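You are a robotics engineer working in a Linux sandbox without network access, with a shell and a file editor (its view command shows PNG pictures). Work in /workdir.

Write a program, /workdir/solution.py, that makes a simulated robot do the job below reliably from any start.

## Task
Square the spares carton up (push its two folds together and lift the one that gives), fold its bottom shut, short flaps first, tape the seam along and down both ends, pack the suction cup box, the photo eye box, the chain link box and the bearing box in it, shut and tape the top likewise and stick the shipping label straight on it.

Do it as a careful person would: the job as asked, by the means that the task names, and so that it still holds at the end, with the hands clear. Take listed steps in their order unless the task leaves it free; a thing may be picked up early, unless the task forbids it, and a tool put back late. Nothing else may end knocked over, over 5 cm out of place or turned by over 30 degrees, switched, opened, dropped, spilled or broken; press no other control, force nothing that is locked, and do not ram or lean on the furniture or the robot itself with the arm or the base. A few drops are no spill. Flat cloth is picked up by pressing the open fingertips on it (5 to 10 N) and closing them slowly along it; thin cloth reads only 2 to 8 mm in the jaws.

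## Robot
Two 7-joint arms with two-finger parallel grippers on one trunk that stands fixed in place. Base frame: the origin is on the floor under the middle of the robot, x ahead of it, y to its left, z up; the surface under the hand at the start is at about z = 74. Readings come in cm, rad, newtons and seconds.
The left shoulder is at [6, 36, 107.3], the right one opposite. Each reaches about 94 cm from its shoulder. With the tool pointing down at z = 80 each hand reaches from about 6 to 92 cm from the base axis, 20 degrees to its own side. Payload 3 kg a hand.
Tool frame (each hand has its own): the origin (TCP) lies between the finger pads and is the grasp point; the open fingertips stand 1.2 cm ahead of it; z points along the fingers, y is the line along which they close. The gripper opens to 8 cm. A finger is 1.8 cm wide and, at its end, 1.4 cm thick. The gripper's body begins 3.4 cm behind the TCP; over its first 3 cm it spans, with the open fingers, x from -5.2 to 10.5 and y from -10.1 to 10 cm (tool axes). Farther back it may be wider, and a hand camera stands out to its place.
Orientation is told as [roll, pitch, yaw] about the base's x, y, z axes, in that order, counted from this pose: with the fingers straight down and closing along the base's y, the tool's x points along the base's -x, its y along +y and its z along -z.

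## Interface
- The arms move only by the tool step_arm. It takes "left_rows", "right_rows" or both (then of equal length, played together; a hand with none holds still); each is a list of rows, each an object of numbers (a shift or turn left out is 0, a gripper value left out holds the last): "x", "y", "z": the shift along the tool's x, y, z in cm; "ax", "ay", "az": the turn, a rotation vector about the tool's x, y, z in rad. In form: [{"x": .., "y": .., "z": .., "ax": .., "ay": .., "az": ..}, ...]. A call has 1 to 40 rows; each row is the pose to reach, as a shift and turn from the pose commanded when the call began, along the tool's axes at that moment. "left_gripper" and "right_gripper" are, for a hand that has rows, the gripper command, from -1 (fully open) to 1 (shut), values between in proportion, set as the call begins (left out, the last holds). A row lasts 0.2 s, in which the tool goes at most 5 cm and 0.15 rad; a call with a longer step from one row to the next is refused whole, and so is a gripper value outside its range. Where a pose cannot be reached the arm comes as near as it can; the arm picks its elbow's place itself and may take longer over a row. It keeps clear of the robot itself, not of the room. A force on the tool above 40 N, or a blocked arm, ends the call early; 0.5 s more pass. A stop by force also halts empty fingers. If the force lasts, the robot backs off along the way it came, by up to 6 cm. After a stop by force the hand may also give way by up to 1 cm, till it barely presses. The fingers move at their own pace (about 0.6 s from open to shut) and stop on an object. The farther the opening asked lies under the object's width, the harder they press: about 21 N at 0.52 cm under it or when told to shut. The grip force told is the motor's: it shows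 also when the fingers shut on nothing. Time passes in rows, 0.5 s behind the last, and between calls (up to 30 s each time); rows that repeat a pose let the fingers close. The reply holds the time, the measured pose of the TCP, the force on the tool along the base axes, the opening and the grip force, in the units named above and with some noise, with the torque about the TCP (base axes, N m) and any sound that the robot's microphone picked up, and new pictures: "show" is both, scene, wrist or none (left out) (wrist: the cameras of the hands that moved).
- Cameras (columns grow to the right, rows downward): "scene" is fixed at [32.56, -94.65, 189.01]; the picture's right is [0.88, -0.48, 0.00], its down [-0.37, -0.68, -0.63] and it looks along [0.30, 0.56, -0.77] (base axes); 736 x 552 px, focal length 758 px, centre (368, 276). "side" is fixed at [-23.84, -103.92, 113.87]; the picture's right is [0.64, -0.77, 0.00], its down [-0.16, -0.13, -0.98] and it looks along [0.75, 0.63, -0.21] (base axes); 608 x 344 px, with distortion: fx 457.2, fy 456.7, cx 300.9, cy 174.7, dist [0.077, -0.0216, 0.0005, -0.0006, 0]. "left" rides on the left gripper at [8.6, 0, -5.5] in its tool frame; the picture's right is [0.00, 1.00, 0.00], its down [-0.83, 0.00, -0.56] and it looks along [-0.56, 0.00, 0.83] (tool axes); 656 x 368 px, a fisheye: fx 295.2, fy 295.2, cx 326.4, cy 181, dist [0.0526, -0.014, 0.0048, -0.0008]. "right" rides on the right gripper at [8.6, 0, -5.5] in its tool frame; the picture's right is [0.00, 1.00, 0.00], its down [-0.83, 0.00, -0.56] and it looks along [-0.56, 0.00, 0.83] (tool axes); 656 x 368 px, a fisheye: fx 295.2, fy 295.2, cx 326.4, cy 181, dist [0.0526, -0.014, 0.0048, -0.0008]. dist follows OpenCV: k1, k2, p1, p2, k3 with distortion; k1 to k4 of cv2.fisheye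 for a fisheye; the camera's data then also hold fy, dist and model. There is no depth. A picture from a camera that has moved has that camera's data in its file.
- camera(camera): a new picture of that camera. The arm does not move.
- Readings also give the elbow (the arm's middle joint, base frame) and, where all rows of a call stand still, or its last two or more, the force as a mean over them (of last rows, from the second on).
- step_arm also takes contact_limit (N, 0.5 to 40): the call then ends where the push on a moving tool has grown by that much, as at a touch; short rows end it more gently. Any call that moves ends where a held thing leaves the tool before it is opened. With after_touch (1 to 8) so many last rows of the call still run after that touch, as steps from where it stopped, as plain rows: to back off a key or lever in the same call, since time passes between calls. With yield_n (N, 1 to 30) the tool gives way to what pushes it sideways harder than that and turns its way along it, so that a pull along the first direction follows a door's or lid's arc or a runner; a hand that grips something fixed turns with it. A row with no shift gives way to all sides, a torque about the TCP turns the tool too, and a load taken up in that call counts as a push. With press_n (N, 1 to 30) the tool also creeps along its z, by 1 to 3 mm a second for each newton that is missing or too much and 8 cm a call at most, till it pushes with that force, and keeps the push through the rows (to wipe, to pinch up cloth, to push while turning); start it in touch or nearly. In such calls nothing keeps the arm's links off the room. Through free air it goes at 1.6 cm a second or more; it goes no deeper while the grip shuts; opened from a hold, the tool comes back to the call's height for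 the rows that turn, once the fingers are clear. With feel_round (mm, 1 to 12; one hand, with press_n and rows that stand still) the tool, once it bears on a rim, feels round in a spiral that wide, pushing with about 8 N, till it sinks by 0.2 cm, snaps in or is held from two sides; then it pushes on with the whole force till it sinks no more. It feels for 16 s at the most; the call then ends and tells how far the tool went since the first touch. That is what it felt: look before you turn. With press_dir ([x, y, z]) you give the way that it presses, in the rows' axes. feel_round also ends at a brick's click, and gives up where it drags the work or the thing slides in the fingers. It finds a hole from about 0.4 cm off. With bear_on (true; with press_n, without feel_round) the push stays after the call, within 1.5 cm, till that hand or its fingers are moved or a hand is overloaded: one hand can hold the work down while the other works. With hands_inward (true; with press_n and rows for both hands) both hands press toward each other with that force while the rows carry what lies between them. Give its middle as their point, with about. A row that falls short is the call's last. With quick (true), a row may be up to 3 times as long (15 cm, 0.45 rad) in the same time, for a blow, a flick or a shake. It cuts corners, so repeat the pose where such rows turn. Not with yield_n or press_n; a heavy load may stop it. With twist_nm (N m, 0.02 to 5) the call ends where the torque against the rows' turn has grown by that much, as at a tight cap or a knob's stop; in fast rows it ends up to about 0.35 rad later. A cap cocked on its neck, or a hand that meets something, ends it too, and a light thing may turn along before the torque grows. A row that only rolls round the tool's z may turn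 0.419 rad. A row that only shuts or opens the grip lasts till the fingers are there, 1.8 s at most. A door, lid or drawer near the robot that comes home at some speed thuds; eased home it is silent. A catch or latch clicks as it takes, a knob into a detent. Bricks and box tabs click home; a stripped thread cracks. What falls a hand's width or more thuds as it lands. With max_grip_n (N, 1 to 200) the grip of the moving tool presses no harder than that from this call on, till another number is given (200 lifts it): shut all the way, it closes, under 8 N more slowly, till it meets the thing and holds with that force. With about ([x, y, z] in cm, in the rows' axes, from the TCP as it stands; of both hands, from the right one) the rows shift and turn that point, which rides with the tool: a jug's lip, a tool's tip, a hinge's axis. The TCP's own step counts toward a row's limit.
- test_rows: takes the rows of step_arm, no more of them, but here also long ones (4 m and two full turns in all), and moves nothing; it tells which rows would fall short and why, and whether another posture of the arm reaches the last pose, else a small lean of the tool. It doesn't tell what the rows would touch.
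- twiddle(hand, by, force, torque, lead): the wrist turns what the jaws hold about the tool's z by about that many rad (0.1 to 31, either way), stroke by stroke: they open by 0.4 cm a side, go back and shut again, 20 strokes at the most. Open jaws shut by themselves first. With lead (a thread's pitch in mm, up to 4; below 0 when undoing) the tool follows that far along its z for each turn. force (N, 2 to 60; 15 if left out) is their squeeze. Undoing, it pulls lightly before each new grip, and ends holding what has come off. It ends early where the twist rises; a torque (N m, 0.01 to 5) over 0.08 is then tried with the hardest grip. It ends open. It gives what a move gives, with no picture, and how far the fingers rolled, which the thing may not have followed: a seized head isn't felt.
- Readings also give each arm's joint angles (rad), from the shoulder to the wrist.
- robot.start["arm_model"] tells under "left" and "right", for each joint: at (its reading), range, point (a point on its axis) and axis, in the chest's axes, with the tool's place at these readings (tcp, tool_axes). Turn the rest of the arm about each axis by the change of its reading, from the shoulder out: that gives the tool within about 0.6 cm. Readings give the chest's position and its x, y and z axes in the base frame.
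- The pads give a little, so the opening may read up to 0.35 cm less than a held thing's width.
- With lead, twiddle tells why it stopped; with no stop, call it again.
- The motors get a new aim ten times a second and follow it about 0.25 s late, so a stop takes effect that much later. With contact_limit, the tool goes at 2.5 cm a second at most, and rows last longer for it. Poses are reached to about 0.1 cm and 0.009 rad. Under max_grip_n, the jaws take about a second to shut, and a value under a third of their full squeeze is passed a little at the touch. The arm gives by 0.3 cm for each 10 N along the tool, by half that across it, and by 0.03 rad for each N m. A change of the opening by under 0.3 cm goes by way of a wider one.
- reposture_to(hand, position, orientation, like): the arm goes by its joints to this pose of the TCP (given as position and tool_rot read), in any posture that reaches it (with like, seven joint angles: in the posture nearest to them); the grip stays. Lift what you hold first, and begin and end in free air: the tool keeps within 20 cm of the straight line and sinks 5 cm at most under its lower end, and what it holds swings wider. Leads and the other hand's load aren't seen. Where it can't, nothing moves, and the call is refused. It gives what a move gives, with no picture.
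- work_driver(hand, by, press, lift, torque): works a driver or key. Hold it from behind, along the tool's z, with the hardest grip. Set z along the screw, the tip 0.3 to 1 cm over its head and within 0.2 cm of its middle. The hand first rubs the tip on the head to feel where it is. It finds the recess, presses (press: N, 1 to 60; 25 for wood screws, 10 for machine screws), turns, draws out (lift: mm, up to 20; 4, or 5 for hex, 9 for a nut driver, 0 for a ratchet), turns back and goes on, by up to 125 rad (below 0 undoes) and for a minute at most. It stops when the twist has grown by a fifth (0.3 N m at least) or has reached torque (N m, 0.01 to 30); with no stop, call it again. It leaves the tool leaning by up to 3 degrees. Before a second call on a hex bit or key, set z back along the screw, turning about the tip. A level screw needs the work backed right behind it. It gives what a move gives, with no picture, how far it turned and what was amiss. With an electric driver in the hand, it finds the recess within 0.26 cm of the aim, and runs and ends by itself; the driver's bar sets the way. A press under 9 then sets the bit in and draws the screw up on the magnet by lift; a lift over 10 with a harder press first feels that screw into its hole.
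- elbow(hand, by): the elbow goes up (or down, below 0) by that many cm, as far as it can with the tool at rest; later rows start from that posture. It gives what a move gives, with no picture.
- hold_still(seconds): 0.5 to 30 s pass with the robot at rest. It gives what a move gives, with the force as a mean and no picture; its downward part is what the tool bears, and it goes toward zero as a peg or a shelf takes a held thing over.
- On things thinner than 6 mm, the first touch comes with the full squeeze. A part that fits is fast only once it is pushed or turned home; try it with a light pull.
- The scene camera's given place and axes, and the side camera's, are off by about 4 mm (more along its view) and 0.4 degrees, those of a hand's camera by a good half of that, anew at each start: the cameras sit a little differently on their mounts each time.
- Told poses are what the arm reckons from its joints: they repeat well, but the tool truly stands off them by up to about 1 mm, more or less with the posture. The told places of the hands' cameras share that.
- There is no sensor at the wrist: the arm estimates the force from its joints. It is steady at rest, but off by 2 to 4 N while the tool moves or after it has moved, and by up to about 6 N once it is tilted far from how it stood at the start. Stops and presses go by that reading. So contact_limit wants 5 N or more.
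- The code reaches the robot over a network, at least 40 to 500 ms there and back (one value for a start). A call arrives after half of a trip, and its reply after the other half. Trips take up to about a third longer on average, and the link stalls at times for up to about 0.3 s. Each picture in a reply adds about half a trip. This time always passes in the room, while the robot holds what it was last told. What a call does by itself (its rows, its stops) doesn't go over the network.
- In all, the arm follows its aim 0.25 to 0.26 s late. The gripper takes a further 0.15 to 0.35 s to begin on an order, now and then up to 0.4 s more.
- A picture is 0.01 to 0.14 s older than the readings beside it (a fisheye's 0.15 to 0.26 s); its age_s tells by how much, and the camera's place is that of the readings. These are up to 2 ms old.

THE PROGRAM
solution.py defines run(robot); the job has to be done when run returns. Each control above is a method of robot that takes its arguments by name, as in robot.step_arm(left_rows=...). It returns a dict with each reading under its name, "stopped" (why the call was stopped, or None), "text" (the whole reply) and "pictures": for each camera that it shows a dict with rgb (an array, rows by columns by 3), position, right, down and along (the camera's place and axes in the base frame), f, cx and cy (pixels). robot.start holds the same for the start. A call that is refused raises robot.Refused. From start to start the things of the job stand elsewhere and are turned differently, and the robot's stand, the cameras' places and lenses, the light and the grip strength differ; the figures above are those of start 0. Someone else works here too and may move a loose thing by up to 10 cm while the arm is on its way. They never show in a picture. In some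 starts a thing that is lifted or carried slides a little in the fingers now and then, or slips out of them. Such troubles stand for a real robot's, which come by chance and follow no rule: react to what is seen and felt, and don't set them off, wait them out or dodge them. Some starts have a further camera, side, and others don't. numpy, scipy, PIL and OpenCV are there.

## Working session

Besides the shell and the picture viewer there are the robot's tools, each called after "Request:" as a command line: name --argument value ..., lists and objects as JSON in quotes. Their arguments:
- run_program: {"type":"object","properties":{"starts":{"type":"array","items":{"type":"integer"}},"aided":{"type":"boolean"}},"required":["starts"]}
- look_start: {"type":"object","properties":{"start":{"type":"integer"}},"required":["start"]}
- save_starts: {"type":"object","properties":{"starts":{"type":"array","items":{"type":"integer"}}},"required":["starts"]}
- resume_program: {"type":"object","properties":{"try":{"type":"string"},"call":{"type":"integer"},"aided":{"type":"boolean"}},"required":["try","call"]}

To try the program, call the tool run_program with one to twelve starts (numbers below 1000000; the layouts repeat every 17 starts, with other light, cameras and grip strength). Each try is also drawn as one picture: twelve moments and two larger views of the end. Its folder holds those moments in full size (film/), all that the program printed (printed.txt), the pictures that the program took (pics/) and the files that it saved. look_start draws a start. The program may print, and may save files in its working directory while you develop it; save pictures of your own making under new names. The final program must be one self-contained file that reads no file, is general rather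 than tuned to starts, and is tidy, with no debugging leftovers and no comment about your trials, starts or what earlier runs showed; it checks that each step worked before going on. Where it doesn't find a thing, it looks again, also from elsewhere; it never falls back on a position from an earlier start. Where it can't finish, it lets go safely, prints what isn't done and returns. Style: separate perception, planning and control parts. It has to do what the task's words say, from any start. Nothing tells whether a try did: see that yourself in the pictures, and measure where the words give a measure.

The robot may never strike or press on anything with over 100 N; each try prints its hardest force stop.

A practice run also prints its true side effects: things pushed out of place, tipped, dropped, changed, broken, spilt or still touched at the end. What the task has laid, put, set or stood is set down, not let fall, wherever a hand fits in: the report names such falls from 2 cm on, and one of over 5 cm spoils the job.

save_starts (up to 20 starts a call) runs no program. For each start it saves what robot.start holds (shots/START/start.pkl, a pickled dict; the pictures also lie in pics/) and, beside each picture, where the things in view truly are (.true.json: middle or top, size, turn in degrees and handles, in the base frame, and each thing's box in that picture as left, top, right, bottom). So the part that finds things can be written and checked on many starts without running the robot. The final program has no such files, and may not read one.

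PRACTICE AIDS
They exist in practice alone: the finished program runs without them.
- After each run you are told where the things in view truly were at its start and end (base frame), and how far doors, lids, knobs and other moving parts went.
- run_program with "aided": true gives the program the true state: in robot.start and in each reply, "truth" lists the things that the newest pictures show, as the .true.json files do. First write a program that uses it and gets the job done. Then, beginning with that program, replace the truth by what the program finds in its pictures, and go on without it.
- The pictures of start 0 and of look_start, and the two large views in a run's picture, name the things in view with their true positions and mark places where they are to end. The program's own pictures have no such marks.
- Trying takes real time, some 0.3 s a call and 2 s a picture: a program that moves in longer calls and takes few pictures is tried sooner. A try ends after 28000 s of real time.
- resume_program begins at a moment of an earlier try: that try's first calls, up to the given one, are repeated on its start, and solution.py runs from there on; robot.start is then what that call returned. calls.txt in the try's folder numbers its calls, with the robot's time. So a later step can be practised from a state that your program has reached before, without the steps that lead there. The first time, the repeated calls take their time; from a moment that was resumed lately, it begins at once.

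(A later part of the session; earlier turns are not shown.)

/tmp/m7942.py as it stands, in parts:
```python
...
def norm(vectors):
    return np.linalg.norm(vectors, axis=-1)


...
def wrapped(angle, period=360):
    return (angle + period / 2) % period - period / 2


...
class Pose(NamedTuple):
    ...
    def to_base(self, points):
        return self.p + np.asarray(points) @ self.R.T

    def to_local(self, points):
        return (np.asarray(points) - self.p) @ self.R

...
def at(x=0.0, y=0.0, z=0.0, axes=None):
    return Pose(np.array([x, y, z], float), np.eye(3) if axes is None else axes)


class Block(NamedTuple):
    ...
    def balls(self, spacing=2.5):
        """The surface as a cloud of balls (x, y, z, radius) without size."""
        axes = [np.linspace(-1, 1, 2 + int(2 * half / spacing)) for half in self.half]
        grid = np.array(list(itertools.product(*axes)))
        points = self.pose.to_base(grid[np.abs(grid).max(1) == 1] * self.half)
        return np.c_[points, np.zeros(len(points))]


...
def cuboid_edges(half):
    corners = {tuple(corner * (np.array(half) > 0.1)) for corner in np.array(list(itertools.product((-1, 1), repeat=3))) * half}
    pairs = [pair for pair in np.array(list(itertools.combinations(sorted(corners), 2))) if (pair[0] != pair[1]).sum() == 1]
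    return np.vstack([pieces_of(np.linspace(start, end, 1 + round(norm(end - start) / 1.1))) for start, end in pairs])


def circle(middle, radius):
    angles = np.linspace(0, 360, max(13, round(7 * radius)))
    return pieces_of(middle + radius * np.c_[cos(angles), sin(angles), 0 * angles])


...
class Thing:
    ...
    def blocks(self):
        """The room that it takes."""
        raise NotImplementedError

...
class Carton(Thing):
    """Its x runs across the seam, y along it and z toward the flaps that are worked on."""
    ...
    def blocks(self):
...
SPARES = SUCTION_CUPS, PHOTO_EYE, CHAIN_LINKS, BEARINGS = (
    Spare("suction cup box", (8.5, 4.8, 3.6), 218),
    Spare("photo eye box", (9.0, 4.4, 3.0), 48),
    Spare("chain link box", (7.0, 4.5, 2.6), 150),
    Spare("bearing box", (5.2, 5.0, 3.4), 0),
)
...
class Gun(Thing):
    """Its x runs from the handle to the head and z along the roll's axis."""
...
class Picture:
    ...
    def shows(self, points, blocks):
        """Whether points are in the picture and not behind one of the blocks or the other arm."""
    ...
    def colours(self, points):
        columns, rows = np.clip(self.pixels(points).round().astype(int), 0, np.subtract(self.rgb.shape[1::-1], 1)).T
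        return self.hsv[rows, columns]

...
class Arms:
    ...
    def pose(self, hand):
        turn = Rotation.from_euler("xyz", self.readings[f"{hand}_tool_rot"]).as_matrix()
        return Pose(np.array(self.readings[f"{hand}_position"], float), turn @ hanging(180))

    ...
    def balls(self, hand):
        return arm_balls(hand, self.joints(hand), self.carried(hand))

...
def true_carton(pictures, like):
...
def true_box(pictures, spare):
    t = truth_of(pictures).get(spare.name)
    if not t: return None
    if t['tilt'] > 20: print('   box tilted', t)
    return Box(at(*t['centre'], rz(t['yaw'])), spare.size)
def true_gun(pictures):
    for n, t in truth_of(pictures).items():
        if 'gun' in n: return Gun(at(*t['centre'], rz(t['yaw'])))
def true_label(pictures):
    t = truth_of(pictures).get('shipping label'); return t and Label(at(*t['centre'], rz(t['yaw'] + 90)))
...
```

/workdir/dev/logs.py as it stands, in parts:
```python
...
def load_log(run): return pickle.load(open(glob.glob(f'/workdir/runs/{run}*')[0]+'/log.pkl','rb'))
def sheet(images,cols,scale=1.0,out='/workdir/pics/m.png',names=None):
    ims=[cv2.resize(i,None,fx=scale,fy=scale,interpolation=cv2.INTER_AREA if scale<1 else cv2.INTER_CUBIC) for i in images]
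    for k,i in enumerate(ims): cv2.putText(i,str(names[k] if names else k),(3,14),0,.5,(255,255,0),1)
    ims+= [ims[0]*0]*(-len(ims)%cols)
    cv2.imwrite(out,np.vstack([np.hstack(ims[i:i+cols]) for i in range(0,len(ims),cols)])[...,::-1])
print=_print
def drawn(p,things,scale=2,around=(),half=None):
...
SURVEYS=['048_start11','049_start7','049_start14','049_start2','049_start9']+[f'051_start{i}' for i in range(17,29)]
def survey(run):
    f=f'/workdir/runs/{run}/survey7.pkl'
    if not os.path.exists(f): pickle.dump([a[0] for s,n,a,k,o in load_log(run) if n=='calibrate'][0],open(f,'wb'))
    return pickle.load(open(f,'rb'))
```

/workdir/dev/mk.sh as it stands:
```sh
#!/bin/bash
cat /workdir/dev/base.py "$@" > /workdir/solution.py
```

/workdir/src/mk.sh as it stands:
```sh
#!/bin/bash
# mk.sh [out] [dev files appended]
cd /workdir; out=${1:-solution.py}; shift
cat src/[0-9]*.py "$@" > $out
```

View /workdir/pics/m.png

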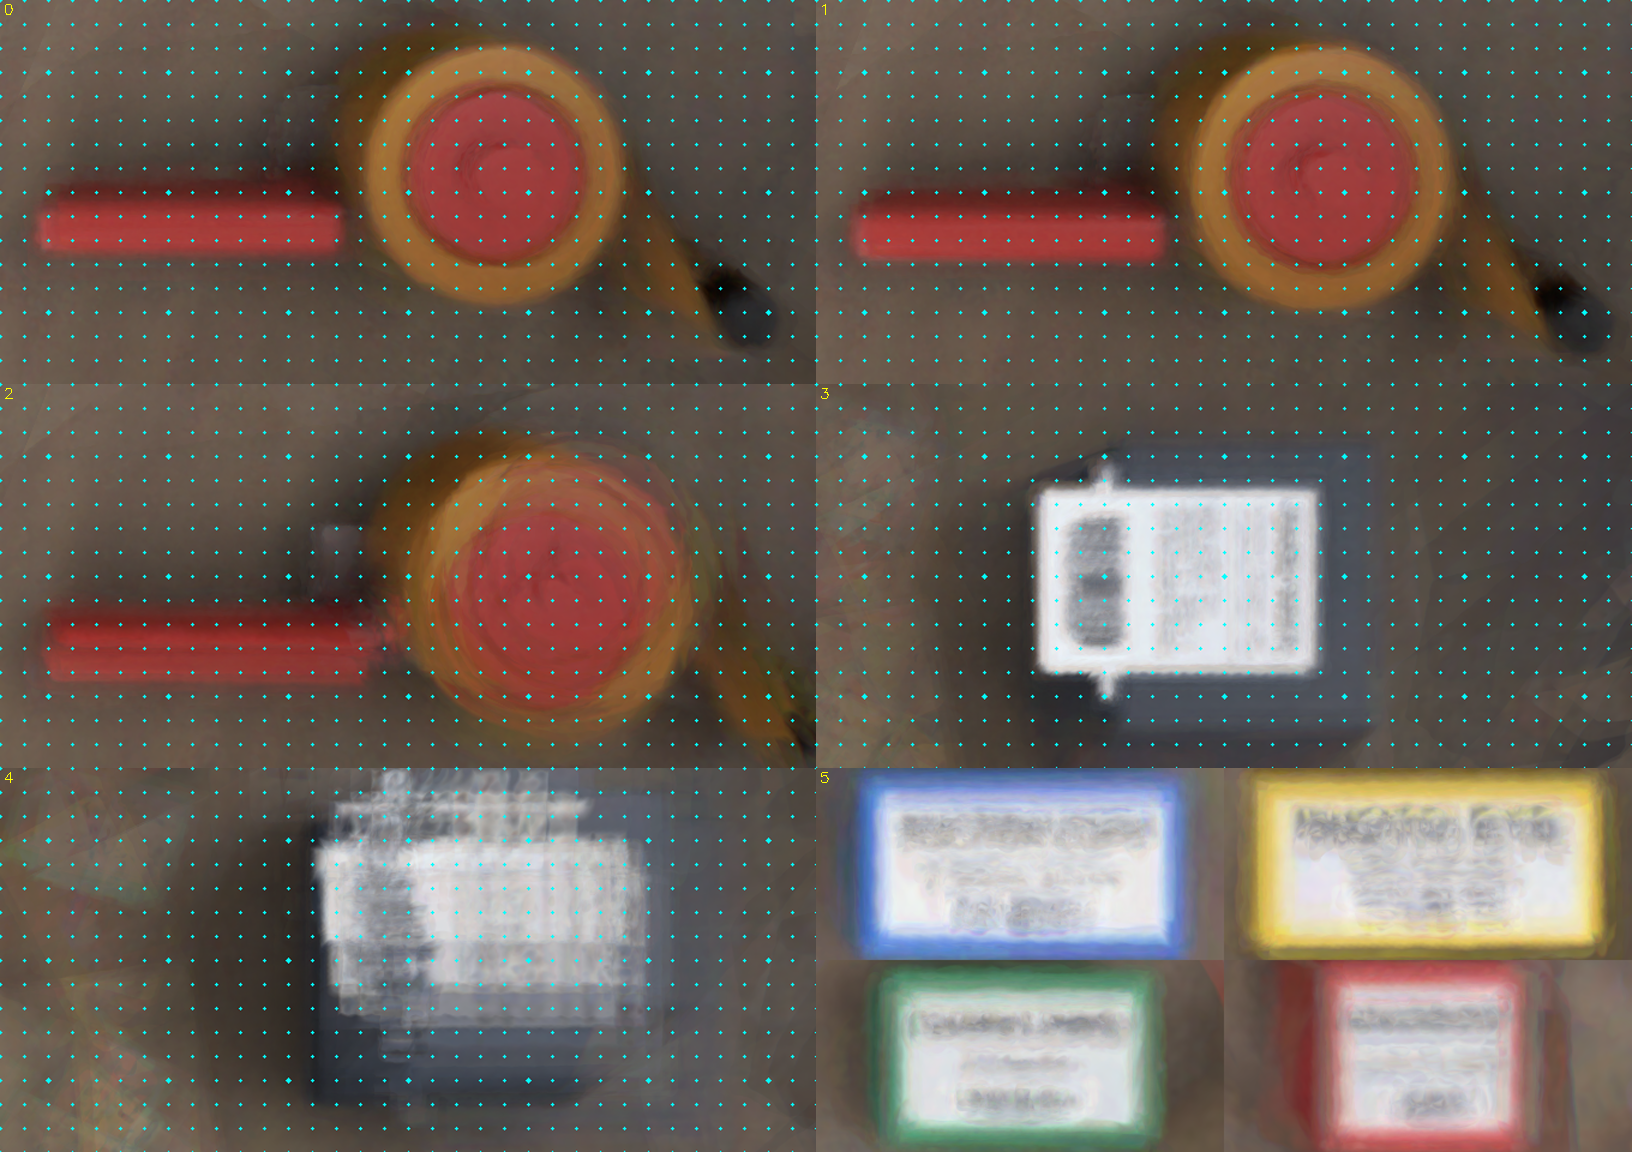

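```bash
cd /workdir && cat > /tmp/a.py <<'E'
exec(open('/workdir/dev/logs.py').read())
import collections
S=collections.defaultdict(list)
def add(name,p,pts,solids):
    v=p.shows(pts,solids)
    if v.sum()>8 and np.median(norm(pts-p.pose.p))<65:
        c=p.colours(pts[v]); c[:,0]=wrapped(c[:,0]-100)+100; S[name].append(np.median(c,0))
def side(b):
    pts=b.blocks()[0]._replace(half=np.array(b.size)/2*(1,1,.7)).balls(0.5)[:,:3]; l=b.pose.to_local(pts)
    return pts[(np.abs(l[:,:2])>np.array(b.size[:2])/2-.01).sum(1)==1]
def one(p,P):
    g=true_gun(P); l=true_label(P); bs=[true_box(P,s) for s in SPARES]; c=true_carton(P,Carton(at(),2))
    sol=[k for t in bs+[c] if t for k in t.blocks()]
    for s,b in zip(SPARES,bs):
        if b: add(s.name[:5]+('_in' if b.pose.p[2]>74.3+b.size[2]/2 else ''),p,side(b),sol)
    if g and g.pose.p[2]<77.2:
        add('roll',p,g.pose.to_base(circle(Gun.HUB,4.5).mean(1)),sol); add('hub',p,g.pose.to_base(circle(Gun.HUB,2.5).mean(1)),sol)
        add('handle',p,g.pose.to_base(np.linspace((-14,-1.75,1),(-3,-1.75,1),20)),sol)
    if l and abs(l.pose.p[2]-81.5)<.2:
        add('label',p,l.pose.to_base(cuboid_edges((5.2,3.3,0.)).mean(1)),sol); add('feeder',p,l.pose.to_base(cuboid_edges((4.5,4.9,0.)).mean(1)+(2.6,0,0)),sol+[l.blocks()[0]._replace(half=(6,4,.2))])
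    if c and c.skew<5:
        add('board',p,c.pose.p+circle(np.array([0,0,.6]),9).mean(1),[]); add('bench',p,np.linspace((95,20,74),(75,20,74),20),sol)
    p.__dict__.pop('hsv',0)
for r in SURVEYS:
    P=survey(r)
    for p in P: one(p,P)
ims=[]
for r in SURVEYS[1:5]:
    for s,n,a,k,o in load_log(r):
        if n=='pictures':
            for p in a[0]: one(p,[p])
        if n=='find_held_gun': p=a[0][0]; ims.append(drawn(p,[None,None],4)[300:1300,800:1800] if 0 else cv2.resize(p.rgb[::-1,::-1][150:340,220:420],None,fx=2.4,fy=2.4,interpolation=cv2.INTER_CUBIC))
for n,v in S.items():
    v=np.array(v); q=np.percentile(v,(0,5,50,95,100),0); print(f'{n:9}',len(v),'h',q[:,0].round(),'s',q[:,1].round(2),'v',q[:,2].round(2))
sheet(ims[:8],4)
E
python3 /tmp/a.py | grep -v tilted
```

```text
sucti     162 h [ -7. 218. 221. 229. 238.] s [0.1  0.26 0.58 0.68 0.75] v [0.2  0.21 0.4  0.66 0.92]
photo     150 h [36. 39. 44. 48. 51.] s [0.47 0.53 0.69 0.84 0.91] v [0.12 0.22 0.44 0.79 0.99]
chain     196 h [ 32.  75. 139. 152. 161.] s [0.1  0.19 0.38 0.52 0.6 ] v [0.03 0.12 0.28 0.53 0.77]
beari     200 h [ -4.  -1.   3.  16. 216.] s [0.01 0.25 0.61 0.73 0.8 ] v [0.17 0.24 0.39 0.66 0.94]
label     325 h [-49.  -9.  48. 234. 272.] s [0.   0.   0.03 0.07 0.27] v [0.46 0.55 0.81 1.   1.  ]
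feeder    313 h [-20. 182. 219. 256. 264.] s [0.01 0.04 0.14 0.23 0.27] v [0.15 0.18 0.31 0.56 0.68]
board     150 h [28. 29. 33. 35. 37.] s [0.3  0.32 0.39 0.43 0.49] v [0.4  0.46 0.59 0.8  0.85]
bench     85 h [ 18.  23.  28.  32. 125.] s [0.11 0.16 0.24 0.32 0.34] v [0.13 0.21 0.35 0.56 0.67]
roll      63 h [ 24.  26.  30.  34. 228.] s [0.09 0.16 0.69 0.73 0.76] v [0.29 0.35 0.59 0.73 0.77]
hub       61 h [ -7.  -1.   2. 229. 235.] s [0.07 0.11 0.68 0.73 0.78] v [0.29 0.36 0.61 0.77 0.83]
handle    57 h [-6. -1.  1. 10. 30.] s [0.36 0.39 0.65 0.7  0.74] v [0.24 0.39 0.64 0.81 0.87]
sucti_in  28 h [-16.  -1. 221. 234. 236.] s [0.13 0.19 0.37 0.72 0.73] v [0.02 0.04 0.15 0.58 0.62]
photo_in  37 h [30. 30. 38. 45. 46.] s [0.52 0.54 0.77 0.94 0.96] v [0.09 0.1  0.28 0.68 0.78]
chain_in  3 h [118. 119. 126. 131. 131.] s [0.3  0.3  0.34 0.36 0.36] v [0.44 0.44 0.46 0.49 0.49]
beari_in  14 h [-0.  1.  3. 15. 23.] s [0.48 0.52 0.68 0.81 0.83] v [0.04 0.1  0.28 0.66 0.68]
```

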